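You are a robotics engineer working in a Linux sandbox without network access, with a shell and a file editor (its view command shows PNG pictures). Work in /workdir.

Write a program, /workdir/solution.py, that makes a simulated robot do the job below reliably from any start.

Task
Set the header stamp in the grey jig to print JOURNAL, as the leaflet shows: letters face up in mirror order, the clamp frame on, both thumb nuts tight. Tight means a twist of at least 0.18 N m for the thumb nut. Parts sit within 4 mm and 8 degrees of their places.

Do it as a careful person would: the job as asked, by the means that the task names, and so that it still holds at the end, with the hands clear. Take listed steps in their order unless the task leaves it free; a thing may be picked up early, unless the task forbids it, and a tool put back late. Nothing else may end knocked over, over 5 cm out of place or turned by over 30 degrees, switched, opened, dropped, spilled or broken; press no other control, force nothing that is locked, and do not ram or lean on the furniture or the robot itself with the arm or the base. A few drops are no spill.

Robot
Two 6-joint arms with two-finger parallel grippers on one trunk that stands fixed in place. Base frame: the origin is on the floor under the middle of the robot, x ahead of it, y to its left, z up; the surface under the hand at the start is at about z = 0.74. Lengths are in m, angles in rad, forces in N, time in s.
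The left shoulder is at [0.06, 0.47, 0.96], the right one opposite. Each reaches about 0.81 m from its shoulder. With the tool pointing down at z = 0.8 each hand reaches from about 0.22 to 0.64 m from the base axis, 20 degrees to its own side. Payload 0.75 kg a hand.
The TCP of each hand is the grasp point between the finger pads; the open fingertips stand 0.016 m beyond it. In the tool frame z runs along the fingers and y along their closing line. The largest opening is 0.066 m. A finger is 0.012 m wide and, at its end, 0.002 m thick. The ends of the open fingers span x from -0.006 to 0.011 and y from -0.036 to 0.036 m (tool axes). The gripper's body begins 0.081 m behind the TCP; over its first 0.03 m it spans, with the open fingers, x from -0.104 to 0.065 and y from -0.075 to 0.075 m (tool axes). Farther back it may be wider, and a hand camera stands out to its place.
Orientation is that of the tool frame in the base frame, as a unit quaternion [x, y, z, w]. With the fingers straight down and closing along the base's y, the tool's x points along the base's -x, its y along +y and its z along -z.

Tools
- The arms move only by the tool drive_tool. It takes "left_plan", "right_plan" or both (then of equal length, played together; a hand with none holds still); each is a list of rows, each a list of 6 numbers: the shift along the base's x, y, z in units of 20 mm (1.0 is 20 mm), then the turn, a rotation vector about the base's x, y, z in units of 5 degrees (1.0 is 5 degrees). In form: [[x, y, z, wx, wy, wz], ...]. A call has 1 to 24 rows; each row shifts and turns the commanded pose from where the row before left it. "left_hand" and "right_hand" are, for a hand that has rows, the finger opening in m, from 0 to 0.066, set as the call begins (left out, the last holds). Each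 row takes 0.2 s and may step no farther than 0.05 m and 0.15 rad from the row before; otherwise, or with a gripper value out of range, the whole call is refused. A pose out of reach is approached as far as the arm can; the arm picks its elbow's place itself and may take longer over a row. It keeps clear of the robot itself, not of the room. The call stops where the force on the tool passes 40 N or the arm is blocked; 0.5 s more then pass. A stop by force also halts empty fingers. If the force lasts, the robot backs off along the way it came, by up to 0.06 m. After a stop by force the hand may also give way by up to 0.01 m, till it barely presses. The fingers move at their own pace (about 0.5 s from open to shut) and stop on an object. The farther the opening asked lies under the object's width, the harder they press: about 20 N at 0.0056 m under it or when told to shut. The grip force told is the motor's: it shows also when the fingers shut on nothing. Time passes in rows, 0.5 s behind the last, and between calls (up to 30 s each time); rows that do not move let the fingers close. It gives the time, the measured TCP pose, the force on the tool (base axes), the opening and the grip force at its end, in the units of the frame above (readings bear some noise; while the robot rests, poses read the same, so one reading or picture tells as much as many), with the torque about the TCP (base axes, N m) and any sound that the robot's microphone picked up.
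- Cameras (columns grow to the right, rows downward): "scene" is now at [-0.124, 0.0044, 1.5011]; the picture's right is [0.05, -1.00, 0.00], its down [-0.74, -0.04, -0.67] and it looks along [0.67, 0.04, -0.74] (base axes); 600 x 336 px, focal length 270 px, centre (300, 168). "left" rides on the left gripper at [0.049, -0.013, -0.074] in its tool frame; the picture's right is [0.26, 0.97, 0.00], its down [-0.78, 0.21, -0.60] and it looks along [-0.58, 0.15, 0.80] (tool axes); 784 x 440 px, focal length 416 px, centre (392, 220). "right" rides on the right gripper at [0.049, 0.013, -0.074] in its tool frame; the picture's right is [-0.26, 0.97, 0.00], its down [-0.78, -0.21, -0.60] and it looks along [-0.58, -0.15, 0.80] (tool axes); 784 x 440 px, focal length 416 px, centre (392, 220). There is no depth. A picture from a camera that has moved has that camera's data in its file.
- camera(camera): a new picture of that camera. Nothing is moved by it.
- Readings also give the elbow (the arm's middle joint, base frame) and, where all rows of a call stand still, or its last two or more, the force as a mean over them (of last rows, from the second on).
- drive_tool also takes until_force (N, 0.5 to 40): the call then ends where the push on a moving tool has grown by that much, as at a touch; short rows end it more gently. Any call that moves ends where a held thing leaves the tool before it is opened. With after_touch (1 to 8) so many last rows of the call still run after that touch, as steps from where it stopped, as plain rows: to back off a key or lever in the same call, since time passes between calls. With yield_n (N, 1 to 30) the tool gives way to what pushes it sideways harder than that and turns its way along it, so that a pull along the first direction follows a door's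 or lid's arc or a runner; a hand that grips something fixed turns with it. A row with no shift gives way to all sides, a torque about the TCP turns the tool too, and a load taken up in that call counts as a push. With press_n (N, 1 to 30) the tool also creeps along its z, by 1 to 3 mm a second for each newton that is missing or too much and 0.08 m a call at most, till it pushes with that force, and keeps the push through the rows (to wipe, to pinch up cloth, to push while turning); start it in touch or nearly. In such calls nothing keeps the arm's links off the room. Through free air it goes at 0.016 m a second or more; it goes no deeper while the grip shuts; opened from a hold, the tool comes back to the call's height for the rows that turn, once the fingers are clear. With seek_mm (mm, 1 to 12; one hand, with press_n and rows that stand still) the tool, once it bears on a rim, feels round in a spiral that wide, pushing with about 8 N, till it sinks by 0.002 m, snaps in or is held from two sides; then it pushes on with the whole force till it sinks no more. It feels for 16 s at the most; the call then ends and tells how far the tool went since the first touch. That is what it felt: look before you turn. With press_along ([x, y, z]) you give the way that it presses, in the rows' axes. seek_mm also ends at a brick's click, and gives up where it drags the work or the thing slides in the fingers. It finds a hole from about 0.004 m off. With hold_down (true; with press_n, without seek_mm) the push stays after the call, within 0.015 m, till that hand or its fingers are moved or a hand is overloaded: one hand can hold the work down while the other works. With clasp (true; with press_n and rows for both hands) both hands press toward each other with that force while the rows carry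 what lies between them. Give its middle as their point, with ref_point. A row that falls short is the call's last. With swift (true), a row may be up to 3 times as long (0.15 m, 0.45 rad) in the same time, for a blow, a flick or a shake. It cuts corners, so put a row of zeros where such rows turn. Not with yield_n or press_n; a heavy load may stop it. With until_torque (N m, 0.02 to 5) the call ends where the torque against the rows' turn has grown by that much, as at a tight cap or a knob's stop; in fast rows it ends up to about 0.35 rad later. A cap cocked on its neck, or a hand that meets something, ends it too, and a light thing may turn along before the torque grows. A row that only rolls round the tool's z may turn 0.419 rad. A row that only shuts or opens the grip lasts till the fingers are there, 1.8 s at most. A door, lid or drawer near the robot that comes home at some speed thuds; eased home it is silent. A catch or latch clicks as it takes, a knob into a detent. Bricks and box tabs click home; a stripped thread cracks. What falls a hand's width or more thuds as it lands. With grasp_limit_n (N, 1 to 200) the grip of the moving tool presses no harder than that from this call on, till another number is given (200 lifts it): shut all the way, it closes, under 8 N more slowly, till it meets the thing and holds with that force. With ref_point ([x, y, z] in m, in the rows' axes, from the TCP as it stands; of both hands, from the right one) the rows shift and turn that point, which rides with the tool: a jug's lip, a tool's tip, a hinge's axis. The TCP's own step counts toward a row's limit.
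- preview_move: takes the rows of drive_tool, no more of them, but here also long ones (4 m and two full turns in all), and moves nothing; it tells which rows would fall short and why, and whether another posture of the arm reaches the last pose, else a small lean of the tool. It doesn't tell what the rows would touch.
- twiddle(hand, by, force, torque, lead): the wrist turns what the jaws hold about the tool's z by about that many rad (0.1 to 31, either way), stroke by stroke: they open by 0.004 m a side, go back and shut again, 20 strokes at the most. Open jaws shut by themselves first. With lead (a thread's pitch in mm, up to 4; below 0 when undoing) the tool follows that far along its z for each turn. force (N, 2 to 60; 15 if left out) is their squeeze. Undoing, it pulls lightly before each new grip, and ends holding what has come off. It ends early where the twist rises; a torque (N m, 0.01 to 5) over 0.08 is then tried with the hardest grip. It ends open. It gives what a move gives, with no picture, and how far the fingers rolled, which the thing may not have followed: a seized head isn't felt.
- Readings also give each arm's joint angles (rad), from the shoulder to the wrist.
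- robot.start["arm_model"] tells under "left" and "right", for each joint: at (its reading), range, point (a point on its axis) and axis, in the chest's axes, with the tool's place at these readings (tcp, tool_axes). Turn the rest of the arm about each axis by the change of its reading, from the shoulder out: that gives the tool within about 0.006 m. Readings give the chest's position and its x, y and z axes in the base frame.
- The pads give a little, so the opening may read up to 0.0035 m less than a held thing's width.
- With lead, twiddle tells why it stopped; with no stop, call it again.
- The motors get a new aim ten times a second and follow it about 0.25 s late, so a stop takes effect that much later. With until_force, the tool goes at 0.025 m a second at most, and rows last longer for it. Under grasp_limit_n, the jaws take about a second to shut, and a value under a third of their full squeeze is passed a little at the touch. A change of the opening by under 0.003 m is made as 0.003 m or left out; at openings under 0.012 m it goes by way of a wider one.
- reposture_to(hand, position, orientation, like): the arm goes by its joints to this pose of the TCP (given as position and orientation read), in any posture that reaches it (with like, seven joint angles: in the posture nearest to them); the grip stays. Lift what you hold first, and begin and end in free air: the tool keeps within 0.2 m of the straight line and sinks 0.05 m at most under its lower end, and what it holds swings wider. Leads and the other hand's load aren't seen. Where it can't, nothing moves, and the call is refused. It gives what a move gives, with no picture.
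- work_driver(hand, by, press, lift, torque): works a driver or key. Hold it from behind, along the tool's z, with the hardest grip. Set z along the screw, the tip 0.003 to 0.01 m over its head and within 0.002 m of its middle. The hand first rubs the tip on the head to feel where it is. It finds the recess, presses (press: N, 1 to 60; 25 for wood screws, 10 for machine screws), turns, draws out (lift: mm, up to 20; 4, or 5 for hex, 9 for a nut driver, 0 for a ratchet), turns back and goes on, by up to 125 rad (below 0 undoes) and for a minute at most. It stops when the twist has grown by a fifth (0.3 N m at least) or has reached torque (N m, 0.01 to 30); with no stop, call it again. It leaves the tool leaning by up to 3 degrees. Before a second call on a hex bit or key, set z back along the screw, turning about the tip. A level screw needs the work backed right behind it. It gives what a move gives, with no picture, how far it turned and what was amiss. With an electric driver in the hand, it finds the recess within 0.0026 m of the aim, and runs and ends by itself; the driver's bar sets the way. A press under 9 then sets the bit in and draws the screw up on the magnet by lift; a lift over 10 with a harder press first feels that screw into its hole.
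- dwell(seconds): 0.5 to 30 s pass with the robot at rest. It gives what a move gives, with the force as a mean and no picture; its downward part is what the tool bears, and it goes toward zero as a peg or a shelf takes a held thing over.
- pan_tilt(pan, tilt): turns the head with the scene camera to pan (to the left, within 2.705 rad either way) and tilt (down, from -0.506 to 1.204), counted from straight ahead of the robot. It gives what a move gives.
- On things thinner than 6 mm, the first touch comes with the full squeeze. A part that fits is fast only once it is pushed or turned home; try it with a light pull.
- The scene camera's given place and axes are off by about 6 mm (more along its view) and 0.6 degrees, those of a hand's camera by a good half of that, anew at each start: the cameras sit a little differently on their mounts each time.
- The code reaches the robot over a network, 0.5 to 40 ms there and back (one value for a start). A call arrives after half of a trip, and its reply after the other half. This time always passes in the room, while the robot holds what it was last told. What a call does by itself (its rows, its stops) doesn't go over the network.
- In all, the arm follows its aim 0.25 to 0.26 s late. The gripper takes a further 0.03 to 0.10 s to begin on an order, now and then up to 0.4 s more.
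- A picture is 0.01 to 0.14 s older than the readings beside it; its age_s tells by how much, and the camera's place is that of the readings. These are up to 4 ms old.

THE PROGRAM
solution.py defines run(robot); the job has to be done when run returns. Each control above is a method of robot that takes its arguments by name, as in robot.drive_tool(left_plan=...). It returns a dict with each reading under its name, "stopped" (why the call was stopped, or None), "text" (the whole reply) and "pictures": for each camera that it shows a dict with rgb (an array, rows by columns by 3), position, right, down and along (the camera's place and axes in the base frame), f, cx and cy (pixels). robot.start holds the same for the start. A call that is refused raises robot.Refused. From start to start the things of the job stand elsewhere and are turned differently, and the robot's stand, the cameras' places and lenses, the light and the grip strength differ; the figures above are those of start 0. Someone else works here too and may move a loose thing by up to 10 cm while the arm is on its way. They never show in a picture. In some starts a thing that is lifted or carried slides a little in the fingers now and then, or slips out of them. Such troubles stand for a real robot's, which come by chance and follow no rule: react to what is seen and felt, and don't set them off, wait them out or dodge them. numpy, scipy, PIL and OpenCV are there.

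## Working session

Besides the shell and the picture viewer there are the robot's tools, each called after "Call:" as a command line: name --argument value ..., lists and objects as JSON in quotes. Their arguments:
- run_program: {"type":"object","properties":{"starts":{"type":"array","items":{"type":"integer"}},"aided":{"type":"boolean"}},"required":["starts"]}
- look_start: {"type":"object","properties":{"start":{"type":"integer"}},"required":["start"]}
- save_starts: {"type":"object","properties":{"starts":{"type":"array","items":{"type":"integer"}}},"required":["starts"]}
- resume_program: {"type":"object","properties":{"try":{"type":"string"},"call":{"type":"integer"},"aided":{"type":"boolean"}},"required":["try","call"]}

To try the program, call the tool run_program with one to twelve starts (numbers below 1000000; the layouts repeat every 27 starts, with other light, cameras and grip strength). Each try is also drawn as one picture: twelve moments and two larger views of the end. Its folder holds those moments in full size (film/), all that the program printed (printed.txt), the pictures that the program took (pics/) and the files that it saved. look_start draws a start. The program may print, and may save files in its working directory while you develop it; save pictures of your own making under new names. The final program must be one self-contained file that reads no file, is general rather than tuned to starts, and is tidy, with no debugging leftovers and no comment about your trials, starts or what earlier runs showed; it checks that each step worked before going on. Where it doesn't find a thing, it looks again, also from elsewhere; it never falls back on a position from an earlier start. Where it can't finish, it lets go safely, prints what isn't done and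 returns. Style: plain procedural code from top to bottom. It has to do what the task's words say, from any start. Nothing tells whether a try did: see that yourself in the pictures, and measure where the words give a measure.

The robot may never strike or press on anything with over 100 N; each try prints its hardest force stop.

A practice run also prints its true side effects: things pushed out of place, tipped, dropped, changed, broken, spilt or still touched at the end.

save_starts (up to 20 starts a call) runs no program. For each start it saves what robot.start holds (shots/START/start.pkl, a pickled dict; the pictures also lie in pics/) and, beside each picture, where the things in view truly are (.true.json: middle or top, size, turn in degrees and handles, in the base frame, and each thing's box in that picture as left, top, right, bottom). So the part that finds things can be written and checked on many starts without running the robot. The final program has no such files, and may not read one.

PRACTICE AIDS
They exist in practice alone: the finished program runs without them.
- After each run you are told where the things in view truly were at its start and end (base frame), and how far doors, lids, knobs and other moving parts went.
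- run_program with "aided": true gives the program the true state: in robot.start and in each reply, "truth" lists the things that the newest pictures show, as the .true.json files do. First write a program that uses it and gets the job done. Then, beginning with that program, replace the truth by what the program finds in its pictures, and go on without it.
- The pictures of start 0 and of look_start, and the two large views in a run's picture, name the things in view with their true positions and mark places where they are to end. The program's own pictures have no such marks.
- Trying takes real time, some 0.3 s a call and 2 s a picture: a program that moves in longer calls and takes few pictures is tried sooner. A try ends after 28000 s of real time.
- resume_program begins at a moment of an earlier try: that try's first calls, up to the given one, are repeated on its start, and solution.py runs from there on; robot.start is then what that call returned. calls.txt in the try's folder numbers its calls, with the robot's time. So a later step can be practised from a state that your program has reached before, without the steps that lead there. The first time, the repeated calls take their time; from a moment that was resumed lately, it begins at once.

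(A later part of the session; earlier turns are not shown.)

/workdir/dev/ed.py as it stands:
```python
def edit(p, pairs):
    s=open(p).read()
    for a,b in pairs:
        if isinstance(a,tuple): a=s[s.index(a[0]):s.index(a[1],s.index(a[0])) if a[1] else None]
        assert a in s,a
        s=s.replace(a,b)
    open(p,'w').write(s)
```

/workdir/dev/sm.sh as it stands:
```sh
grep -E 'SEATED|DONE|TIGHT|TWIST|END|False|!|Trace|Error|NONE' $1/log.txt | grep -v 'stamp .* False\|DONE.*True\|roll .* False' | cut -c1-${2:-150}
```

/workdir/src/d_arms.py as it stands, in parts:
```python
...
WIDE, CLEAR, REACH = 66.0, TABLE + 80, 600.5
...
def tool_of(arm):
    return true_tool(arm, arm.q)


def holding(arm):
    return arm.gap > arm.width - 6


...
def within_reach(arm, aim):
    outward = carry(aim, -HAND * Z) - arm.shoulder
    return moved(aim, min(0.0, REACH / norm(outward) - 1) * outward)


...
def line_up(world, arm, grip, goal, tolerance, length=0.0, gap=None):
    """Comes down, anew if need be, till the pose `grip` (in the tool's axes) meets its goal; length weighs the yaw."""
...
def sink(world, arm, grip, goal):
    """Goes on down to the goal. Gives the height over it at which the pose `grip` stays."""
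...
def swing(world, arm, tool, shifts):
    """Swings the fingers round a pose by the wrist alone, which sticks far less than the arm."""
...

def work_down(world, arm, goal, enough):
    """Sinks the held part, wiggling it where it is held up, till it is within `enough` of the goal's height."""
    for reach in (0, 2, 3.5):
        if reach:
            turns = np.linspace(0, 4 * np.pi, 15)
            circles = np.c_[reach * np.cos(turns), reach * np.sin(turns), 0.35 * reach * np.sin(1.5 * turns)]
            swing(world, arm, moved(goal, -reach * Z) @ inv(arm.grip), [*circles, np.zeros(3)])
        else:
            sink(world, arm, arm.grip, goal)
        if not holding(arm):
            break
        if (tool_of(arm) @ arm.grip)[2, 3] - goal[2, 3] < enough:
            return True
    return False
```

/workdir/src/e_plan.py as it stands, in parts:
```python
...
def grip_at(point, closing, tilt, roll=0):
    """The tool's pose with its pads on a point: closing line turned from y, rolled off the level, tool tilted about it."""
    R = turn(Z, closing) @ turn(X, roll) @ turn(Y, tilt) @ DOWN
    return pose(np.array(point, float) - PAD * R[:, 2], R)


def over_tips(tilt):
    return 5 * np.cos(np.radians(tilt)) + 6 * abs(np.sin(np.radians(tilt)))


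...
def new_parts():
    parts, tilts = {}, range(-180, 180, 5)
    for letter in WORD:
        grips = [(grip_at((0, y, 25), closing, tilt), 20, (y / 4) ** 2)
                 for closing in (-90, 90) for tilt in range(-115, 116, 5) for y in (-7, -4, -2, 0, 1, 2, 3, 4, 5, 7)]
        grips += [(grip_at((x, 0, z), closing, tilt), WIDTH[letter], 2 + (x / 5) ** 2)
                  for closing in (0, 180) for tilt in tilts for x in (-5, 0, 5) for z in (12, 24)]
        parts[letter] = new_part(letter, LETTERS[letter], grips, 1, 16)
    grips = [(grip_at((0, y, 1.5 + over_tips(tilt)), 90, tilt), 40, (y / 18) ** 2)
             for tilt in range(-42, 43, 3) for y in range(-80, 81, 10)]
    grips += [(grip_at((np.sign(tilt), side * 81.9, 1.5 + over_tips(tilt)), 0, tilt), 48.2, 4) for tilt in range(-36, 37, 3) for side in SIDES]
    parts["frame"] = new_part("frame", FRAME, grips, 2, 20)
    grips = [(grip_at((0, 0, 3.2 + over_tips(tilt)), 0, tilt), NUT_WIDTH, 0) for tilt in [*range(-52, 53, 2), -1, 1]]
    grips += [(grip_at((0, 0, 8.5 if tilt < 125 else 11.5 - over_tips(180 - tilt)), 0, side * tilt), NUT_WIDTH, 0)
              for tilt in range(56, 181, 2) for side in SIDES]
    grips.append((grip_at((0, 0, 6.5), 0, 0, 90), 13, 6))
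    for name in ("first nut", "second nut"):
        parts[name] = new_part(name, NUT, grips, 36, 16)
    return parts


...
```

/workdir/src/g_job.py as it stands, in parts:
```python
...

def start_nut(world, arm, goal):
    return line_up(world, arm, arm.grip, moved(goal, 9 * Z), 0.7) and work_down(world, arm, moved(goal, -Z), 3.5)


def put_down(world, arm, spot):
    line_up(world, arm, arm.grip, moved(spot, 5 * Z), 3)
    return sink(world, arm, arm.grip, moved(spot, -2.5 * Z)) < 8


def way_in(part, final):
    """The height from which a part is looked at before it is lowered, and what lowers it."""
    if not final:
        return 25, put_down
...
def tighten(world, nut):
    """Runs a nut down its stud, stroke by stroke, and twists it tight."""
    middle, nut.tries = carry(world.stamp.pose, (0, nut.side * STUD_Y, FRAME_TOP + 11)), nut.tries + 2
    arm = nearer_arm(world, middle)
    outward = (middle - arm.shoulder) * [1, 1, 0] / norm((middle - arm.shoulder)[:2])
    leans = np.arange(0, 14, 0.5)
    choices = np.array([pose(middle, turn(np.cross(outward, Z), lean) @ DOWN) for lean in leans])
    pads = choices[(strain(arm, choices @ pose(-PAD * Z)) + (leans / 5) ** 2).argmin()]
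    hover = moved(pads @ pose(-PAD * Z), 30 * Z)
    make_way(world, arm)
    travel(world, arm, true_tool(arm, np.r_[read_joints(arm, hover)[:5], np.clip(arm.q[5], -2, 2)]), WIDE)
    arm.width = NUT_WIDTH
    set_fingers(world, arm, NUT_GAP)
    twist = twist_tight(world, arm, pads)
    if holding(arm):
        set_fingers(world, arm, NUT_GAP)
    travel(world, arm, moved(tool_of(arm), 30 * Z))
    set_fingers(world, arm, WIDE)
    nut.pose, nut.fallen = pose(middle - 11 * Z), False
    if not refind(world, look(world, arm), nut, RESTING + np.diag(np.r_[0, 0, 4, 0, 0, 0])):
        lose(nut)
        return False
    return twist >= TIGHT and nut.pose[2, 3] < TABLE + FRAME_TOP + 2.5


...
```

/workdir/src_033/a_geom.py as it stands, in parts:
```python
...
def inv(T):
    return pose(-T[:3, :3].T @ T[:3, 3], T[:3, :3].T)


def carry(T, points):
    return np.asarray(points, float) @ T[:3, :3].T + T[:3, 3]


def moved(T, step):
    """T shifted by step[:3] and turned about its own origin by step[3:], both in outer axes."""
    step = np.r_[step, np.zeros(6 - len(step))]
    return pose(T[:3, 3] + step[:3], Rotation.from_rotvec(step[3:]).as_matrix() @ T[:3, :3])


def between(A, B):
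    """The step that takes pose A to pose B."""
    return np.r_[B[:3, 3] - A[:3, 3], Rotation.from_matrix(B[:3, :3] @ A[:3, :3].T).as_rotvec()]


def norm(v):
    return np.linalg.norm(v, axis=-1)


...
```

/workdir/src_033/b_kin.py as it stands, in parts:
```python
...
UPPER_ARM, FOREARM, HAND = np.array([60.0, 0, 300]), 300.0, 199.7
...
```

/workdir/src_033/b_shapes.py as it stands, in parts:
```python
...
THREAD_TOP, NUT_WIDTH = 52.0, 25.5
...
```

```bash
cd /workdir && cp -r src src_035 && python3 - <<'E'
import sys; sys.path.insert(0,'dev')
from ed import edit
edit('src/d_arms.py',[(('def work_down(',None),'''def work_down(world, arm, goal, enough, wiggles=((2, -2 * Z), (3.5, -3.5 * Z))):
    """Sinks the held part till it is within `enough` of the goal's height. Held up, it is wiggled: how far, and round where."""
    for reach, shift in ((0, None), *wiggles):
        if reach:
            turns = np.linspace(0, 4 * np.pi, 15)
            circles = np.c_[reach * np.cos(turns), reach * np.sin(turns), 0.35 * reach * np.sin(1.5 * turns)]
            swing(world, arm, moved(goal, shift) @ inv(arm.grip), [*circles, np.zeros(3)])
        else:
            sink(world, arm, arm.grip, goal)
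        if not holding(arm):
            break
        if (tool_of(arm) @ arm.grip)[2, 3] - goal[2, 3] < enough:
            return True
    return False
'''),
('''def holding(arm):''','''def outward(arm, point):
    level = (point - arm.shoulder) * [1, 1, 0]
    return level / norm(level)


def holding(arm):'''),
('''    outward = carry(aim, -HAND * Z) - arm.shoulder
    return moved(aim, min(0.0, REACH / norm(outward) - 1) * outward)''','''    wrist = carry(aim, -HAND * Z) - arm.shoulder
    return moved(aim, min(0.0, REACH / norm(wrist) - 1) * wrist)''')])
edit('src/g_job.py',[(('def start_nut(','def put_down('),'''def start_nut(world, arm, goal):
    """Lowers the nut onto its stud. One that the stud may have caught counts as on: lifted, it would take the stamp along.

    Pressed on the stud's tip, the nut drifts outward. It mustn't slide off, or the stud would jam beside a finger."""
    if not line_up(world, arm, arm.grip, moved(goal, 9 * Z), 0.7):
        return False
    on = work_down(world, arm, moved(goal, -Z), 3.5, ((2.5, -3 * outward(arm, goal[:3, 3])), (2, -Z)))
    miss = between(goal, tool_of(arm) @ arm.grip)
    return on or holding(arm) and miss[2] < 4.3 and norm(miss[:2]) < 2.3


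'''),
('''    outward = (middle - arm.shoulder) * [1, 1, 0] / norm((middle - arm.shoulder)[:2])
''',''),
('np.cross(outward, Z)','np.cross(outward(arm, middle), Z)')])
edit('src/e_plan.py',[('grip_at((0, 0, 3.2 + over_tips(tilt)), 0, tilt), NUT_WIDTH, 0) for tilt in [*range','grip_at((0, 0, 4 + over_tips(tilt)), 0, tilt), NUT_WIDTH, 0) for tilt in [*range')])
E
python3 build.py dev
```

```text
1879 lines
```

Call:
run_program --starts '[100,81,87,96,98,104,105,106,107,83]' --aided true

```text
start 100: the program ran to its end; ended at 1765 s after 936 calls; force stops 1, the hardest at 40 N; side effects: none; picture: runs/036_start100/film.png
truly, at the start (base frame, m): letter block middle [0.462, 0.264, 0.76], turned -73.0 degrees; letter block middle [0.325, -0.178, 0.76], turned -95.0 degrees; letter block middle [0.391, -0.183, 0.76], turned -95.0 degrees; letter block middle [0.321, -0.228, 0.76], turned -95.0 degrees; letter block middle [0.526, 0.283, 0.76], turned -73.0 degrees; letter block middle [0.448, 0.311, 0.76], turned -73.0 degrees; letter block middle [0.511, 0.331, 0.76], turned -73.0 degrees; clamp frame middle [0.563, 0.035, 0.758], turned -85.0 degrees; thumb nut middle [0.672, 0.271, 0.746], turned -56.0 degrees; thumb nut middle [0.641, 0.054, 0.746], turned -146.0 degrees; header stamp block middle [0.465, 0.02, 0.772], turned -90.0 degrees; blue type tray middle [0.356, -0.205, 0.745], turned -95.0 degrees; teal type tray middle [0.487, 0.297, 0.745], turned -73.0 degrees; frame rest middle [0.563, 0.035, 0.747], turned -85.0 degrees
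truly, at the end (base frame, m): letter block middle [0.465, -0.029, 0.786], turned -90.0 degrees; letter block middle [0.465, -0.014, 0.786], turned -90.0 degrees; letter block middle [0.465, 0.003, 0.786], turned -90.0 degrees; letter block middle [0.465, 0.019, 0.786], turned -90.0 degrees; letter block middle [0.465, 0.036, 0.786], turned -90.0 degrees; letter block middle [0.465, 0.053, 0.786], turned -90.0 degrees; letter block middle [0.465, 0.07, 0.786], turned -90.0 degrees; clamp frame middle [0.466, 0.02, 0.782], turned -90.0 degrees; thumb nut middle [0.466, -0.071, 0.798], turned -139.0 degrees; thumb nut middle [0.355, -0.081, 0.746], turned 44.0 degrees; fountain pen cap middle [0.428, -0.47, 0.777], turned -90.0 degrees; fountain pen cap middle [0.428, -0.515, 0.777], turned -90.0 degrees; nib section middle [0.485, -0.47, 0.784], turned 90.0 degrees; nib section middle [0.485, -0.515, 0.784], turned 90.0 degrees; fountain pen cap middle [0.428, -0.56, 0.777], turned -90.0 degrees; nib holder middle [0.455, -0.515, 0.767], turned -90.0 degrees
Not done: first nut, second nut

start 81: the program ran to its end; ended at 886 s after 503 calls; force stops 0; side effects: none; picture: runs/036_start81/film.png
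truly, at the start (base frame, m): letter block middle [0.38, 0.144, 0.76], turned -86.0 degrees; letter block middle [0.395, -0.24, 0.76], turned -95.0 degrees; letter block middle [0.461, -0.245, 0.76], turned -95.0 degrees; letter block middle [0.391, -0.29, 0.76], turned -95.0 degrees; letter block middle [0.446, 0.148, 0.76], turned -86.0 degrees; letter block middle [0.377, 0.194, 0.76], turned -86.0 degrees; letter block middle [0.443, 0.198, 0.76], turned -86.0 degrees; clamp frame middle [0.584, -0.006, 0.758], turned -90.0 degrees; thumb nut middle [0.606, 0.24, 0.746], turned 144.0 degrees; thumb nut middle [0.385, -0.163, 0.746], turned -84.0 degrees; header stamp block middle [0.465, -0.03, 0.772], turned -90.0 degrees; blue type tray middle [0.426, -0.267, 0.745], turned -95.0 degrees; frame rest middle [0.584, -0.006, 0.747], turned -90.0 degrees; teal type tray middle [0.412, 0.171, 0.745], turned -86.0 degrees; header stamp leaflet middle [0.768, -0.087, 0.873], turned -78.0 degrees
truly, at the end (base frame, m): letter block middle [0.465, -0.081, 0.786], turned -90.0 degrees; letter block middle [0.465, -0.066, 0.786], turned -90.0 degrees; letter block middle [0.465, -0.049, 0.786], turned -90.0 degrees; letter block middle [0.465, -0.033, 0.786], turned -90.0 degrees; letter block middle [0.465, -0.016, 0.786], turned -90.0 degrees; letter block middle [0.465, 0.001, 0.786], turned -90.0 degrees; letter block middle [0.465, 0.017, 0.786], turned -90.0 degrees; clamp frame middle [0.466, -0.031, 0.782], turned -90.0 degrees; thumb nut middle [0.465, -0.122, 0.792], turned -72.0 degrees; thumb nut middle [0.465, 0.062, 0.792], turned -49.0 degrees; fountain pen cap middle [0.428, -0.52, 0.777], turned -90.0 degrees; nib section middle [0.485, -0.52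, 0.784], turned 90.0 degrees; fountain pen cap middle [0.428, -0.565, 0.777], turned -90.0 degrees; blue type tray middle [0.426, -0.267, 0.745], turned -95.0 degrees; nib section middle [0.485, -0.565, 0.784], turned 90.0 degrees; nib holder middle [0.455, -0.565, 0.767], turned -90.0 degrees
JOURNAL is set, the frame is on and both nuts are tight.

start 87: the program ran to its end; ended at 762 s after 450 calls; force stops 0; side effects: none; picture: runs/036_start87/film.png
truly, at the start (base frame, m): letter block middle [0.447, 0.274, 0.76], turned -94.0 degrees; letter block middle [0.466, -0.181, 0.76], turned -83.0 degrees; letter block middle [0.532, -0.173, 0.76], turned -83.0 degrees; letter block middle [0.472, -0.231, 0.76], turned -83.0 degrees; letter block middle [0.513, 0.27, 0.76], turned -94.0 degrees; letter block middle [0.45, 0.324, 0.76], turned -94.0 degrees; letter block middle [0.516, 0.32, 0.76], turned -94.0 degrees; clamp frame middle [0.544, 0.04, 0.758], turned -89.0 degrees; thumb nut middle [0.65, 0.261, 0.746], turned 170.0 degrees; thumb nut middle [0.648, 0.186, 0.746], turned -3.0 degrees; header stamp block middle [0.465, 0.02, 0.772], turned -90.0 degrees; blue type tray middle [0.502, -0.202, 0.745], turned -83.0 degrees; teal type tray middle [0.481, 0.297, 0.745], turned -94.0 degrees; frame rest middle [0.544, 0.04, 0.747], turned -89.0 degrees
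truly, at the end (base frame, m): letter block middle [0.465, -0.015, 0.786], turned 90.0 degrees; letter block middle [0.465, 0.003, 0.786], turned -90.0 degrees; letter block middle [0.464, 0.019, 0.786], turned -90.0 degrees; letter block middle [0.464, 0.036, 0.786], turned -90.0 degrees; letter block middle [0.464, 0.053, 0.786], turned -90.0 degrees; letter block middle [0.464, 0.069, 0.786], turned -90.0 degrees; clamp frame middle [0.465, 0.02, 0.782], turned -90.0 degrees; thumb nut middle [0.465, -0.072, 0.792], turned 78.0 degrees; thumb nut middle [0.465, 0.112, 0.792], turned -22.0 degrees; fountain pen cap middle [0.428, -0.47, 0.777], turned -90.0 degrees; fountain pen cap middle [0.428, -0.515, 0.777], turned -90.0 degrees; nib section middle [0.485, -0.47, 0.784], turned 90.0 degrees; fountain pen cap middle [0.428, -0.56, 0.777], turned -90.0 degrees; nib section middle [0.485, -0.515, 0.784], turned 90.0 degrees; nib holder middle [0.455, -0.515, 0.767], turned -90.0 degrees; nib section middle [0.485, -0.56, 0.784], turned 90.0 degrees
JOURNAL is set, the frame is on and both nuts are tight.

start 96: the program ran to its end; ended at 837 s after 491 calls; force stops 0; side effects: none; picture: runs/036_start96/film.png
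truly, at the start (base frame, m): letter block middle [0.419, 0.241, 0.76], turned -90.0 degrees; letter block middle [0.435, -0.165, 0.76], turned -102.0 degrees; letter block middle [0.5, -0.178, 0.76], turned -102.0 degrees; letter block middle [0.425, -0.214, 0.76], turned -102.0 degrees; letter block middle [0.485, 0.241, 0.76], turned -90.0 degrees; letter block middle [0.419, 0.291, 0.76], turned -90.0 degrees; letter block middle [0.485, 0.291, 0.76], turned -90.0 degrees; clamp frame middle [0.612, 0.027, 0.758], turned -105.0 degrees; teal type tray middle [0.452, 0.266, 0.745], turned -90.0 degrees; header stamp block middle [0.465, 0.02, 0.772], turned -90.0 degrees; blue type tray middle [0.463, -0.196, 0.745], turned -102.0 degrees
truly, at the end (base frame, m): letter block middle [0.466, 0.069, 0.786], turned -90.0 degrees; clamp frame middle [0.466, 0.02, 0.782], turned -90.0 degrees; thumb nut middle [0.465, 0.112, 0.792], turned -17.0 degrees; fountain pen cap middle [0.428, -0.47, 0.777], turned -90.0 degrees; fountain pen cap middle [0.428, -0.515, 0.777], turned -90.0 degrees; nib section middle [0.485, -0.47, 0.784], turned 90.0 degrees; nib section middle [0.485, -0.515, 0.784], turned 90.0 degrees; fountain pen cap middle [0.428, -0.56, 0.777], turned -90.0 degrees; nib holder middle [0.455, -0.515, 0.767], turned -90.0 degrees; teal type tray middle [0.452, 0.266, 0.745], turned -90.0 degrees; nib section middle [0.485, -0.56, 0.784], turned 90.0 degrees; blue type tray middle [0.463, -0.196, 0.745], turned -102.0 degrees; marble pen stand middle [0.475, -0.74, 0.764], turned -90.0 degrees
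JOURNAL is set, the frame is on and both nuts are tight.

start 98: the program ran to its end; ended at 885 s after 521 calls; force stops 0; side effects: none; picture: runs/036_start98/film.png
truly, at the start (base frame, m): letter block middle [0.504, 0.186, 0.76], turned -59.0 degrees; letter block middle [0.405, -0.23, 0.76], turned -84.0 degrees; letter block middle [0.471, -0.223, 0.76], turned -84.0 degrees; letter block middle [0.411, -0.28, 0.76], turned -84.0 degrees; letter block middle [0.561, 0.22, 0.76], turned -59.0 degrees; letter block middle [0.478, 0.229, 0.76], turned -59.0 degrees; letter block middle [0.535, 0.263, 0.76], turned -59.0 degrees; clamp frame middle [0.57, -0.031, 0.758], turned -103.0 degrees; thumb nut middle [0.649, 0.132, 0.746], turned 161.0 degrees; thumb nut middle [0.295, -0.307, 0.746], turned 54.0 degrees; teal type tray middle [0.52, 0.225, 0.745], turned -59.0 degrees; header stamp block middle [0.465, -0.03, 0.772], turned -90.0 degrees; blue type tray middle [0.441, -0.251, 0.745], turned -84.0 degrees; frame rest middle [0.57, -0.031, 0.747], turned -103.0 degrees
truly, at the end (base frame, m): letter block middle [0.465, -0.081, 0.786], turned -90.0 degrees; letter block middle [0.465, -0.066, 0.786], turned -90.0 degrees; letter block middle [0.465, -0.048, 0.786], turned -90.0 degrees; letter block middle [0.465, -0.032, 0.786], turned -90.0 degrees; letter block middle [0.465, -0.016, 0.786], turned -90.0 degrees; letter block middle [0.465, 0.002, 0.786], turned -90.0 degrees; letter block middle [0.465, 0.018, 0.786], turned -90.0 degrees; clamp frame middle [0.465, -0.03, 0.782], turned -90.0 degrees; thumb nut middle [0.465, -0.122, 0.792], turned -83.0 degrees; thumb nut middle [0.465, 0.062, 0.792],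 turned -78.0 degrees; fountain pen cap middle [0.428, -0.52, 0.777], turned -90.0 degrees; nib section middle [0.485, -0.52, 0.784], turned 90.0 degrees; fountain pen cap middle [0.428, -0.565, 0.777], turned -90.0 degrees; nib section middle [0.485, -0.565, 0.784], turned 90.0 degrees; blue type tray middle [0.441, -0.251, 0.745], turned -84.0 degrees; nib holder middle [0.455, -0.565, 0.767], turned -90.0 degrees
JOURNAL is set, the frame is on and both nuts are tight.

start 104: the program ran to its end; ended at 948 s after 526 calls; force stops 0; side effects: none; picture: runs/036_start104/film.png
truly, at the start (base frame, m): letter block middle [0.476, 0.175, 0.76], turned -71.0 degrees; letter block middle [0.486, -0.23, 0.76], turned -97.0 degrees; letter block middle [0.552, -0.238, 0.76], turned -97.0 degrees; letter block middle [0.48, -0.28, 0.76], turned -97.0 degrees; letter block middle [0.539, 0.197, 0.76], turned -71.0 degrees; letter block middle [0.46, 0.222, 0.76], turned -71.0 degrees; letter block middle [0.522, 0.244, 0.76], turned -71.0 degrees; clamp frame middle [0.565, -0.042, 0.758], turned -101.0 degrees; thumb nut middle [0.433, 0.35, 0.746], turned -101.0 degrees; thumb nut middle [0.382, -0.273, 0.746], turned 88.0 degrees; teal type tray middle [0.499, 0.209, 0.745], turned -71.0 degrees; header stamp block middle [0.465, -0.03, 0.772], turned -90.0 degrees; frame rest middle [0.565, -0.042, 0.747], turned -101.0 degrees; blue type tray middle [0.516, -0.259, 0.745], turned -97.0 degrees
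truly, at the end (base frame, m): letter block middle [0.465, -0.032, 0.786], turned -90.0 degrees; letter block middle [0.465, -0.015, 0.786], turned -90.0 degrees; letter block middle [0.465, 0.002, 0.786], turned -90.0 degrees; letter block middle [0.465, 0.019, 0.786], turned -90.0 degrees; clamp frame middle [0.465, -0.03, 0.782], turned -90.0 degrees; thumb nut middle [0.465, -0.122, 0.792], turned 143.0 degrees; thumb nut middle [0.465, 0.062, 0.792], turned -38.0 degrees; fountain pen cap middle [0.428, -0.52, 0.777], turned -90.0 degrees; nib section middle [0.485, -0.52, 0.784], turned 90.0 degrees; fountain pen cap middle [0.428, -0.565, 0.777], turned -90.0 degrees; nib section middle [0.485, -0.565, 0.784], turned 90.0 degrees; nib holder middle [0.455, -0.565, 0.767], turned -90.0 degrees; fountain pen cap middle [0.428, -0.61, 0.777], turned -90.0 degrees; blue type tray middle [0.516, -0.259, 0.745], turned -97.0 degrees; teal type tray middle [0.499, 0.209, 0.745], turned -71.0 degrees
JOURNAL is set, the frame is on and both nuts are tight.

start 105: the program ran to its end; ended at 846 s after 501 calls; force stops 0; side effects: none; picture: runs/036_start105/film.png
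truly, at the start (base frame, m): letter block middle [0.422, 0.208, 0.76], turned -72.0 degrees; letter block middle [0.545, -0.191, 0.76], turned -93.0 degrees; letter block middle [0.611, -0.194, 0.76], turned -93.0 degrees; letter block middle [0.543, -0.24, 0.76], turned -93.0 degrees; letter block middle [0.485, 0.228, 0.76], turned -72.0 degrees; letter block middle [0.406, 0.255, 0.76], turned -72.0 degrees; letter block middle [0.469, 0.276, 0.76], turned -72.0 degrees; clamp frame middle [0.57, 0.0, 0.758], turned -95.0 degrees; thumb nut middle [0.351, -0.04, 0.746], turned -127.0 degrees; thumb nut middle [0.464, -0.135, 0.746], turned -106.0 degrees; header stamp block middle [0.465, 0.02, 0.772], turned -90.0 degrees; frame rest middle [0.57, 0.0, 0.747], turned -95.0 degrees; teal type tray middle [0.446, 0.242, 0.745], turned -72.0 degrees; blue type tray middle [0.577, -0.217, 0.745], turned -93.0 degrees
truly, at the end (base frame, m): letter block middle [0.465, -0.03, 0.786], turned -90.0 degrees; letter block middle [0.465, -0.015, 0.786], turned -90.0 degrees; letter block middle [0.465, 0.002, 0.786], turned -90.0 degrees; letter block middle [0.465, 0.018, 0.786], turned -90.0 degrees; letter block middle [0.465, 0.035, 0.786], turned -91.0 degrees; letter block middle [0.465, 0.052, 0.786], turned -91.0 degrees; letter block middle [0.465, 0.068, 0.786], turned -91.0 degrees; clamp frame middle [0.465, 0.02, 0.782], turned -90.0 degrees; thumb nut middle [0.465, 0.112, 0.792], turned -154.0 degrees; thumb nut middle [0.465, -0.072, 0.792], turned -165.0 degrees; fountain pen cap middle [0.428, -0.47, 0.777], turned -90.0 degrees; fountain pen cap middle [0.428, -0.515, 0.777], turned -90.0 degrees; nib section middle [0.485, -0.47, 0.784],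 turned 90.0 degrees; nib section middle [0.485, -0.515, 0.784], turned 90.0 degrees; fountain pen cap middle [0.428, -0.56, 0.777], turned -90.0 degrees; nib holder middle [0.455, -0.515, 0.767], turned -90.0 degrees
JOURNAL is set, the frame is on and both nuts are tight.

start 106: the program ran to its end; ended at 780 s after 455 calls; force stops 0; side effects: none; picture: runs/036_start106/film.png
truly, at the start (base frame, m): letter block middle [0.374, 0.238, 0.76], turned -52.0 degrees; letter block middle [0.384, -0.224, 0.76], turned -97.0 degrees; letter block middle [0.449, -0.232, 0.76], turned -97.0 degrees; letter block middle [0.378, -0.273, 0.76], turned -97.0 degrees; letter block middle [0.426, 0.278, 0.76], turned -52.0 degrees; letter block middle [0.343, 0.277, 0.76], turned -52.0 degrees; letter block middle [0.395, 0.317, 0.76], turned -52.0 degrees; clamp frame middle [0.556, 0.015, 0.758], turned -89.0 degrees; thumb nut middle [0.717, 0.249, 0.746], turned -24.0 degrees; thumb nut middle [0.619, -0.268, 0.746], turned 136.0 degrees; header stamp block middle [0.465, 0.02, 0.772], turned -90.0 degrees; frame rest middle [0.556, 0.015, 0.747], turned -89.0 degrees; teal type tray middle [0.384, 0.277, 0.745], turned -52.0 degrees; blue type tray middle [0.414, -0.253, 0.745], turned -97.0 degrees; header stamp leaflet middle [0.731, -0.015, 0.873], turned -93.0 degrees
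truly, at the end (base frame, m): letter block middle [0.464, 0.07, 0.786], turned -90.0 degrees; clamp frame middle [0.465, 0.02, 0.782], turned -90.0 degrees; thumb nut middle [0.465, 0.112, 0.792], turned -76.0 degrees; fountain pen cap middle [0.428, -0.47, 0.777], turned -90.0 degrees; fountain pen cap middle [0.428, -0.515, 0.777], turned -90.0 degrees; nib section middle [0.485, -0.47, 0.784], turned 90.0 degrees; teal type tray middle [0.384, 0.277, 0.745], turned -52.0 degrees; nib section middle [0.485, -0.515, 0.784], turned 90.0 degrees; fountain pen cap middle [0.428, -0.56, 0.777], turned -90.0 degrees; nib holder middle [0.455, -0.515, 0.767], turned -90.0 degrees; blue type tray middle [0.414, -0.253, 0.745], turned -97.0 degrees; nib section middle [0.485, -0.56, 0.784], turned 90.0 degrees; marble pen stand middle [0.475, -0.74, 0.764], turned -90.0 degrees
JOURNAL is set, the frame is on and both nuts are tight.

start 107: the program ran to its end; ended at 750 s after 464 calls; force stops 0; side effects: none; picture: runs/036_start107/film.png
truly, at the start (base frame, m): letter block middle [0.333, 0.047, 0.76], turned -86.0 degrees; letter block middle [0.401, -0.402, 0.76], turned -85.0 degrees; letter block middle [0.467, -0.396, 0.76], turned -85.0 degrees; letter block middle [0.405, -0.451, 0.76], turned -85.0 degrees; letter block middle [0.399, 0.052, 0.76], turned -86.0 degrees; letter block middle [0.33, 0.097, 0.76], turned -86.0 degrees; letter block middle [0.395, 0.102, 0.76], turned -86.0 degrees; clamp frame middle [0.567, -0.193, 0.758], turned -98.0 degrees; thumb nut middle [0.655, -0.29, 0.746], turned -133.0 degrees; thumb nut middle [0.579, -0.376, 0.746], turned 5.0 degrees; teal type tray middle [0.364, 0.074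, 0.745], turned -86.0 degrees; header stamp block middle [0.465, -0.18, 0.772], turned -90.0 degrees; blue type tray middle [0.436, -0.424, 0.745], turned -85.0 degrees; frame rest middle [0.567, -0.193, 0.747], turned -98.0 degrees; header stamp leaflet middle [0.802, -0.142, 0.873], turned -94.0 degrees
truly, at the end (base frame, m): letter block middle [0.465, -0.231, 0.786], turned -90.0 degrees; letter block middle [0.464, -0.215, 0.786], turned -90.0 degrees; letter block middle [0.464, -0.198, 0.786], turned -90.0 degrees; letter block middle [0.464, -0.182, 0.786], turned -90.0 degrees; letter block middle [0.464, -0.165, 0.786], turned -90.0 degrees; letter block middle [0.465, -0.148, 0.786], turned -91.0 degrees; letter block middle [0.465, -0.132, 0.786], turned -90.0 degrees; clamp frame middle [0.465, -0.18, 0.782], turned 90.0 degrees; thumb nut middle [0.465, -0.272, 0.792], turned 128.0 degrees; blue type tray middle [0.436, -0.424, 0.745], turned -85.0 degrees; header stamp block middle [0.465, -0.18, 0.772], turned -90.0 degrees; fountain pen cap middle [0.428, -0.67, 0.777], turned -90.0 degrees; nib section middle [0.485, -0.67, 0.784], turned 90.0 degrees; fountain pen cap middle [0.428, -0.715, 0.777], turned -90.0 degrees; teal type tray middle [0.365, 0.074, 0.745], turned -86.0 degrees; frame rest middle [0.567, -0.193, 0.747], turned -98.0 degrees
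JOURNAL is set, the frame is on and both nuts are tight.

start 83: the program ran to its end; ended at 919 s after 527 calls; force stops 0; side effects: none; picture: runs/036_start83/film.png
truly, at the start (base frame, m): letter block middle [0.516, 0.21, 0.76], turned -71.0 degrees; letter block middle [0.517, -0.272, 0.76], turned -105.0 degrees; letter block middle [0.58, -0.288, 0.76], turned -105.0 degrees; letter block middle [0.578, 0.232, 0.76], turned -71.0 degrees; letter block middle [0.499, 0.257, 0.76], turned -71.0 degrees; letter block middle [0.562, 0.279, 0.76], turned -71.0 degrees; clamp frame middle [0.615, -0.02, 0.758], turned -79.0 degrees; thumb nut middle [0.662, 0.248, 0.746], turned -87.0 degrees; thumb nut middle [0.435, -0.07, 0.746], turned -176.0 degrees; header stamp block middle [0.515, -0.03, 0.772], turned -90.0 degrees; teal type tray middle [0.539, 0.245, 0.745], turned -71.0 degrees; frame rest middle [0.615, -0.02, 0.747], turned -79.0 degrees; blue type tray middle [0.542, -0.304, 0.745], turned -105.0 degrees
truly, at the end (base frame, m): letter block middle [0.515, 0.019, 0.786], turned -90.0 degrees; clamp frame middle [0.516, -0.03, 0.782], turned -90.0 degrees; thumb nut middle [0.515, 0.063, 0.792], turned 153.0 degrees; fountain pen cap middle [0.478, -0.52, 0.777], turned -90.0 degrees; fountain pen cap middle [0.478, -0.565, 0.777], turned -90.0 degrees; nib section middle [0.535, -0.52, 0.784], turned 90.0 degrees; nib section middle [0.535, -0.565, 0.784], turned 90.0 degrees; nib holder middle [0.505, -0.565, 0.767], turned -90.0 degrees; blue type tray middle [0.542, -0.304, 0.745], turned -105.0 degrees; nib section middle [0.535, -0.61, 0.784], turned 90.0 degrees; teal type tray middle [0.539, 0.245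, 0.745], turned -71.0 degrees
JOURNAL is set, the frame is on and both nuts are tight.
```

```bash
cd /workdir; sh dev/sm.sh runs/036_start100 170 | sed -n '/first nut/,$p' | head -120
```

```text
[246 438s]  SEATED first nut False 203.5 346.1 -51.8 0.0 -0.1 -0.1 in stamp 204.3 253.5 0.2 0.0 -0.1 -0.1
[248 444s]  SEATED first nut False 205.3 345.6 -51.6 0.1 0.1 -0.1 in stamp 206.0 253.0 0.4 0.1 0.1 -0.1
[259 463s]    line_up False 3.1 3.0 -0.5 -0.0 -0.1 0.3 z 61.0
[268 481s]   grip False score 0.43 alike 0.00 n 91 moved 0.5 -2.2 2.2 -1.9 -1.6 -0.0 gap 24.3 | truth-est [ 4.8 -0.8 -4.1] yaw 39.0 tilt 23
[278 502s]   grip False score 0.45 alike 0.00 n 95 moved -1.4 2.8 -3.0 1.1 -0.5 0.0 gap 24.3 | truth-est [ 6.2 -6.1  2. ] yaw 38.8 tilt 29
[288 519s]   refind first nut False score 0.35 alike 0.72 n 160 moved 5.5 -6.0 15.9 155.3 90.6 1.7 | truth-est [-1.6  3.  -3.8] yaw -42.5 tilt 43
[406 807s]  SEATED first nut False 28.3 -67.3 -52.2 -0.0 0.1 -0.2 in stamp 28.0 -159.5 -0.2 -0.0 0.1 -0.2
[409 817s]   refind first nut False score 0.11 alike 0.29 n 165 moved -7.4 4.3 12.6 -0.0 -180.0 -0.3 | truth-est [-15.8  58.   54. ] yaw -63.0 tilt 43
[409 817s]  SEATED first nut False 171.6 122.7 -51.2 -0.1 0.0 -0.2 in stamp 172.1 29.8 0.8 -0.1 0.0 -0.2
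[412 828s]  SEATED first nut False 174.0 127.4 -52.5 -0.0 0.1 -0.2 in stamp 174.6 34.5 -0.5 -0.0 0.1 -0.2
[420 843s]    line_up False 7.9 -0.5 11.2 -0.8 -0.9 0.2 z 61.0
[422 846s]  plan left left cost 9.5 final False w 25.5 tool in part [-3.1  3.7 20.5] z [ 0.52 -0.45 -0.73] x [-0.6  0.5 -0.7] to 365.0 -5.0 740.0 0.0 0.0 30.0 lean 0
[430 860s]  SEATED first nut False -98.2 65.0 -51.2 0.1 0.3 28.9 in stamp -97.9 -26.7 0.8 0.1 0.3 28.9
[433 870s]  SEATED first nut False -96.8 66.1 -51.4 0.1 0.6 29.0 in stamp -96.5 -25.6 0.6 0.1 0.6 29.0
[437 875s]  SEATED first nut False -96.8 66.1 -51.4 0.1 0.6 29.0 in stamp -96.5 -25.6 0.6 0.1 0.6 29.0
[439 878s]   refind first nut False score 0.11 alike 0.16 n 166 moved 8.7 10.6 15.2 -87.7 157.1 0.9 | truth-est [-19.5 -73.7  -3.3] yaw 1.2 tilt 0
[439 878s]  SEATED first nut False -112.0 3.3 -52.1 0.0 0.1 -0.2 in stamp -111.9 -88.4 -0.1 0.0 0.1 -0.2
[441 886s]  SEATED first nut False -111.6 3.5 -52.6 0.4 0.2 28.9 in stamp -111.6 -88.2 -0.6 0.4 0.2 28.9
[450 902s]    line_up False 1.4 -0.1 3.3 -0.2 -0.0 -0.1 z 61.0
[456 912s]    line_up False 0.1 0.4 3.7 0.0 -0.1 0.2 z 61.0
[462 922s]    line_up False -0.9 0.3 3.5 0.1 -0.1 0.1 z 61.0
[468 933s]    line_up False -0.5 1.7 2.7 0.0 -0.1 -0.1 z 61.0
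[474 943s]    line_up False 0.2 1.6 3.4 0.3 -0.4 0.1 z 61.0
[474 943s]  plan right right cost 7.2 final False w 25.5 tool in part [-0.  -0.5 16.9] z [ 0.09 -0.14 -0.99] x [-0.5  0.9 -0.2] to 365.0 -5.0 740.0 0.0 0.0 170.0 lean 0
[483 958s]  SEATED first nut False -95.7 67.7 -50.9 -0.0 -0.5 169.7 in stamp -95.4 -24.0 1.1 -0.0 -0.5 169.7
[486 966s]  SEATED first nut False -95.7 69.2 -51.4 0.1 -0.5 169.7 in stamp -95.5 -22.6 0.6 0.1 -0.5 169.7
[496 986s]    line_up False -0.7 -0.9 4.3 -0.0 0.1 0.2 z 61.0
[502 996s]    line_up False -0.5 0.7 4.1 0.2 -0.2 0.2 z 61.0
[508 1006s]    line_up False 0.0 2.0 3.8 0.1 -0.3 0.0 z 61.0
[514 1016s]    line_up False -1.0 1.3 3.5 0.3 -0.1 0.1 z 61.0
[520 1026s]    line_up False -1.0 1.5 3.4 0.0 -0.2 0.4 z 61.0
[520 1026s]  plan right right cost 7.3 final False w 25.5 tool in part [ 0.9 -0.5 15.3] z [-0.17  0.13 -0.98] x [ 0.8 -0.5 -0.2] to 365.0 -5.0 740.0 -0.0 -0.0 -160.0 lean
[525 1034s]    ! drive_tool stopped in row 1 (right hand): the force on the tool passed its limit at 40 N (the readings are from after the stop); the commanded pose is no
[529 1039s]  SEATED first nut False -96.6 66.0 -50.7 0.0 -0.0 -160.2 in stamp -96.4 -25.8 1.3 0.0 -0.0 -160.2
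[532 1048s]  SEATED first nut False -94.8 65.1 -51.0 -0.1 -0.1 -160.2 in stamp -94.5 -26.6 1.0 -0.1 -0.1 -160.2
[541 1064s]   grip False score 0.35 alike 0.00 n 126 moved -4.5 -5.6 -4.3 4.5 -3.1 -0.0 gap 24.3 | truth-est [6.9 7.7 3.9] yaw -57.2 tilt 1
[543 1068s]   grip False score 0.38 alike 0.00 n 124 moved -3.6 -4.9 -4.0 3.0 -3.5 -0.1 gap 24.3 | truth-est [5.4 6.6 3.6] yaw -57.3 tilt 0
[549 1080s]    line_up False 2.3 -0.1 1.4 0.4 -0.2 -0.1 z 61.0
[556 1094s]    line_up False 0.0 0.8 2.0 0.0 -0.0 -0.1 z 61.0
[562 1106s]    line_up False -0.4 1.9 4.0 0.2 -0.1 0.2 z 61.0
[568 1117s]    line_up False -0.8 2.7 4.7 0.5 -0.3 0.3 z 61.0
[568 1117s]  plan right right cost 7.2 final False w 25.5 tool in part [-0.7  0.1 14.8] z [ 0.09 -0.06 -0.99] x [-0.6  0.8 -0.1] to 365.0 -5.0 740.0 0.0 0.0 170.0 lean 0
[578 1134s]  SEATED first nut False -95.8 66.2 -50.9 -0.4 -0.5 169.7 in stamp -95.5 -25.6 1.1 -0.4 -0.5 169.7
[580 1139s]  SEATED first nut False -95.0 66.8 -50.8 -0.2 -0.3 169.7 in stamp -94.7 -24.9 1.2 -0.2 -0.3 169.7
[589 1156s]    line_up False 0.6 0.9 2.3 0.2 -0.1 0.0 z 61.0
[595 1167s]    line_up False -0.8 1.2 3.1 0.2 -0.2 0.2 z 61.0
[601 1177s]    line_up False 0.9 0.4 3.6 0.1 -0.4 -0.0 z 61.0
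[607 1187s]    line_up False 2.1 -0.0 3.0 0.3 -0.2 0.0 z 61.0
[613 1197s]    line_up False 0.4 2.2 3.5 0.6 -0.4 0.1 z 61.0
[613 1197s]  plan right right cost 7.3 final False w 25.5 tool in part [ 0.2 -0.4 17.9] z [ 0.19 -0.02 -0.98] x [-1.   0.2 -0.2] to 365.0 -5.0 740.0 0.0 0.0 0.0 lean 0
[621 1209s]  SEATED first nut False -95.2 66.6 -51.3 0.2 0.1 -0.2 in stamp -95.0 -25.2 0.7 0.2 0.1 -0.2
[623 1214s]  SEATED first nut False -94.5 66.6 -51.7 0.4 0.2 -0.2 in stamp -94.3 -25.2 0.3 0.4 0.2 -0.2
[632 1231s]    line_up False 0.7 1.1 2.6 0.2 -0.0 0.1 z 61.0
[638 1240s]    line_up False 0.1 0.4 2.5 0.2 -0.2 0.0 z 61.0
[644 1251s]    line_up False 2.0 1.4 2.7 0.3 -0.5 0.1 z 61.0
[650 1261s]    line_up False 0.0 1.4 3.0 0.4 -0.3 0.1 z 61.0
[656 1271s]    line_up False -0.3 1.0 3.2 0.3 -0.3 0.1 z 61.0
[656 1271s]  plan right right cost 7.2 final False w 25.5 tool in part [-0.9  0.5 17.7] z [ 0.13 -0.1  -0.99] x [-0.8  0.6 -0.2] to 350.0 -5.0 740.0 0.0 0.0 170.0 lean 0
[665 1286s]  SEATED first nut False -112.1 65.2 -51.2 0.3 0.4 170.0 in stamp -111.9 -26.5 0.8 0.4 0.4 170.0
[667 1293s]  SEATED first nut False -112.7 65.9 -51.4 0.5 0.5 170.0 in stamp -112.5 -25.8 0.6 0.5 0.5 170.0
[676 1308s]    line_up False -1.6 2.2 3.3 0.3 -0.3 -0.0 z 61.0
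[682 1318s]    line_up False 0.2 2.4 3.4 0.3 -0.3 0.2 z 61.0
[688 1328s]    line_up False 1.5 -0.7 3.3 0.2 -0.1 -0.1 z 61.0
[694 1338s]    line_up False 0.4 1.2 2.9 0.4 -0.1 -0.3 z 61.0
[700 1349s]    line_up False 1.4 1.7 3.1 0.3 -0.4 0.1 z 61.0
[700 1349s]  plan right right cost 7.3 final False w 25.5 tool in part [ 0.8  1.2 16.9] z [-0.14 -0.16 -0.98] x [ 0.6  0.7 -0.2] to 350.0 -5.0 740.0 0.0 0.0 170.0 lean 0
[708 1360s]  SEATED first nut False -110.3 65.8 -51.0 -0.0 -0.1 169.7 in stamp -110.1 -25.9 1.0 -0.0 -0.1 169.7
[711 1368s]  SEATED first nut False -109.1 67.0 -51.1 0.1 -0.0 169.7 in stamp -108.9 -24.7 0.9 0.1 -0.0 169.7
[721 1386s]    line_up False -0.7 0.6 3.2 -0.2 0.1 0.0 z 61.0
[727 1397s]    line_up False 0.2 2.2 2.9 0.1 -0.2 0.0 z 61.0
[733 1407s]    line_up False 0.5 0.5 2.5 0.2 -0.4 0.2 z 61.0
[739 1420s]    line_up False 0.3 -0.1 3.7 -0.0 -0.2 -0.1 z 61.0
[745 1429s]    line_up False -0.2 2.9 4.1 0.5 -0.3 0.2 z 61.0
[745 1429s]  plan right right cost 7.2 final False w 25.5 tool in part [-0.1  1.6 15.2] z [-0.03  0.16 -0.99] x [ 0.2 -1.  -0.2] to 350.0 -5.0 740.0 -0.0 -0.0 -150.0 lean
[754 1444s]  SEATED first nut False -110.3 65.4 -50.9 -0.1 0.4 -150.3 in stamp -110.1 -26.4 1.1 -0.1 0.4 -150.3
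[756 1448s]  SEATED first nut False -109.8 64.8 -51.1 -0.0 0.4 -150.3 in stamp -109.6 -27.0 0.9 -0.0 0.4 -150.3
[766 1467s]    line_up False 1.1 0.2 2.8 0.1 -0.2 -0.1 z 61.0
[772 1477s]    line_up False -1.5 1.7 2.0 -0.2 0.0 0.0 z 61.0
[778 1488s]    line_up False 1.0 -0.3 2.7 -0.2 0.1 0.0 z 61.0
[784 1498s]    line_up False -1.5 1.8 3.1 0.4 -0.3 0.2 z 61.0
[790 1508s]    line_up False 0.5 1.8 3.0 0.4 -0.4 0.1 z 61.0
[790 1508s]  plan right right cost 7.2 final False w 25.5 tool in part [ 0.   0.2 16.1] z [ 0.01  0.14 -0.99] x [-0.  -1.  -0.1] to 350.0 -80.0 740.0 -0.0 -0.0 -160.0 lea
[799 1523s]  SEATED first nut False -111.8 -8.6 -51.7 0.2 0.3 -160.2 in stamp -111.8 -100.3 0.3 0.2 0.3 -160.2
[801 1527s]  SEATED first nut False -111.6 -8.8 -51.6 0.2 0.4 -160.2 in stamp -111.6 -100.5 0.4 0.2 0.4 -160.2
[811 1545s]    line_up False 0.2 1.4 3.2 0.5 -0.2 0.2 z 61.0
[817 1556s]    line_up False 1.1 1.1 3.1 0.4 -0.4 -0.1 z 61.0
[823 1566s]    line_up False 0.1 0.4 3.3 0.1 0.0 0.2 z 61.0
[829 1576s]    line_up False 0.3 0.7 3.3 0.2 -0.3 0.1 z 61.0
[835 1586s]    line_up False -1.3 -0.1 3.8 0.0 0.1 0.3 z 61.0
[835 1586s]  plan right right cost 7.3 final False w 25.5 tool in part [ 0.5  0.7 16.6] z [ 0.07  0.23 -0.97] x [-0.3 -0.9 -0.2] to 350.0 -80.0 740.0 -0.0 -0.0 -160.0 lea
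[844 1602s]  SEATED first nut False -110.8 -9.1 -51.0 0.3 0.4 -160.3 in stamp -110.8 -100.8 1.0 0.3 0.4 -160.3
[846 1606s]  SEATED first nut False -111.0 -10.0 -51.1 0.4 0.3 -160.3 in stamp -111.0 -101.7 0.9 0.4 0.3 -160.3
[857 1626s]    line_up False -1.2 0.9 2.9 0.1 -0.1 -0.0 z 61.0
[863 1636s]    line_up False -0.3 0.8 3.3 0.2 -0.1 0.1 z 61.0
[869 1646s]    line_up False -0.2 1.7 3.4 0.1 -0.3 0.2 z 61.0
[875 1656s]    line_up False -0.7 0.7 3.7 0.3 -0.1 -0.0 z 61.0
[881 1666s]    line_up False 2.2 -0.1 3.3 0.1 -0.4 0.1 z 61.0
[881 1666s]  plan right right cost 7.3 final False w 25.5 tool in part [ 0.  -0.7 17.8] z [ 0.07  0.19 -0.98] x [-0.3 -0.9 -0.2] to 350.0 -80.0 740.0 -0.0 -0.0 -160.0 lea
[890 1682s]  SEATED first nut False -109.8 -7.8 -51.6 0.3 0.5 -160.4 in stamp -109.8 -99.6 0.4 0.3 0.5 -160.4
[892 1686s]  SEATED first nut False -109.8 -8.5 -51.6 0.3 0.6 -160.4 in stamp -109.8 -100.2 0.4 0.3 0.6 -160.4
[902 1704s]    line_up False -0.3 0.9 3.1 0.3 -0.2 0.1 z 61.0
[908 1714s]    line_up False 1.2 2.6 3.1 0.4 -0.5 -0.2 z 61.0
[914 1725s]    line_up False -0.4 0.8 3.3 0.3 0.1 0.2 z 61.0
[920 1735s]    line_up False -0.1 1.9 3.3 0.5 0.0 -0.2 z 61.0
[926 1744s]    line_up False 0.3 1.7 3.2 0.4 -0.6 -0.0 z 61.0
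[926 1744s]  plan right right cost 7.3 final False w 25.5 tool in part [-0.2 -1.2 18.7] z [ 0.07  0.21 -0.98] x [-0.3 -0.9 -0.2] to 350.0 -80.0 740.0 -0.0 -0.0 -160.0 lea
[936 1765s] END real 2729s cpu 308s
```

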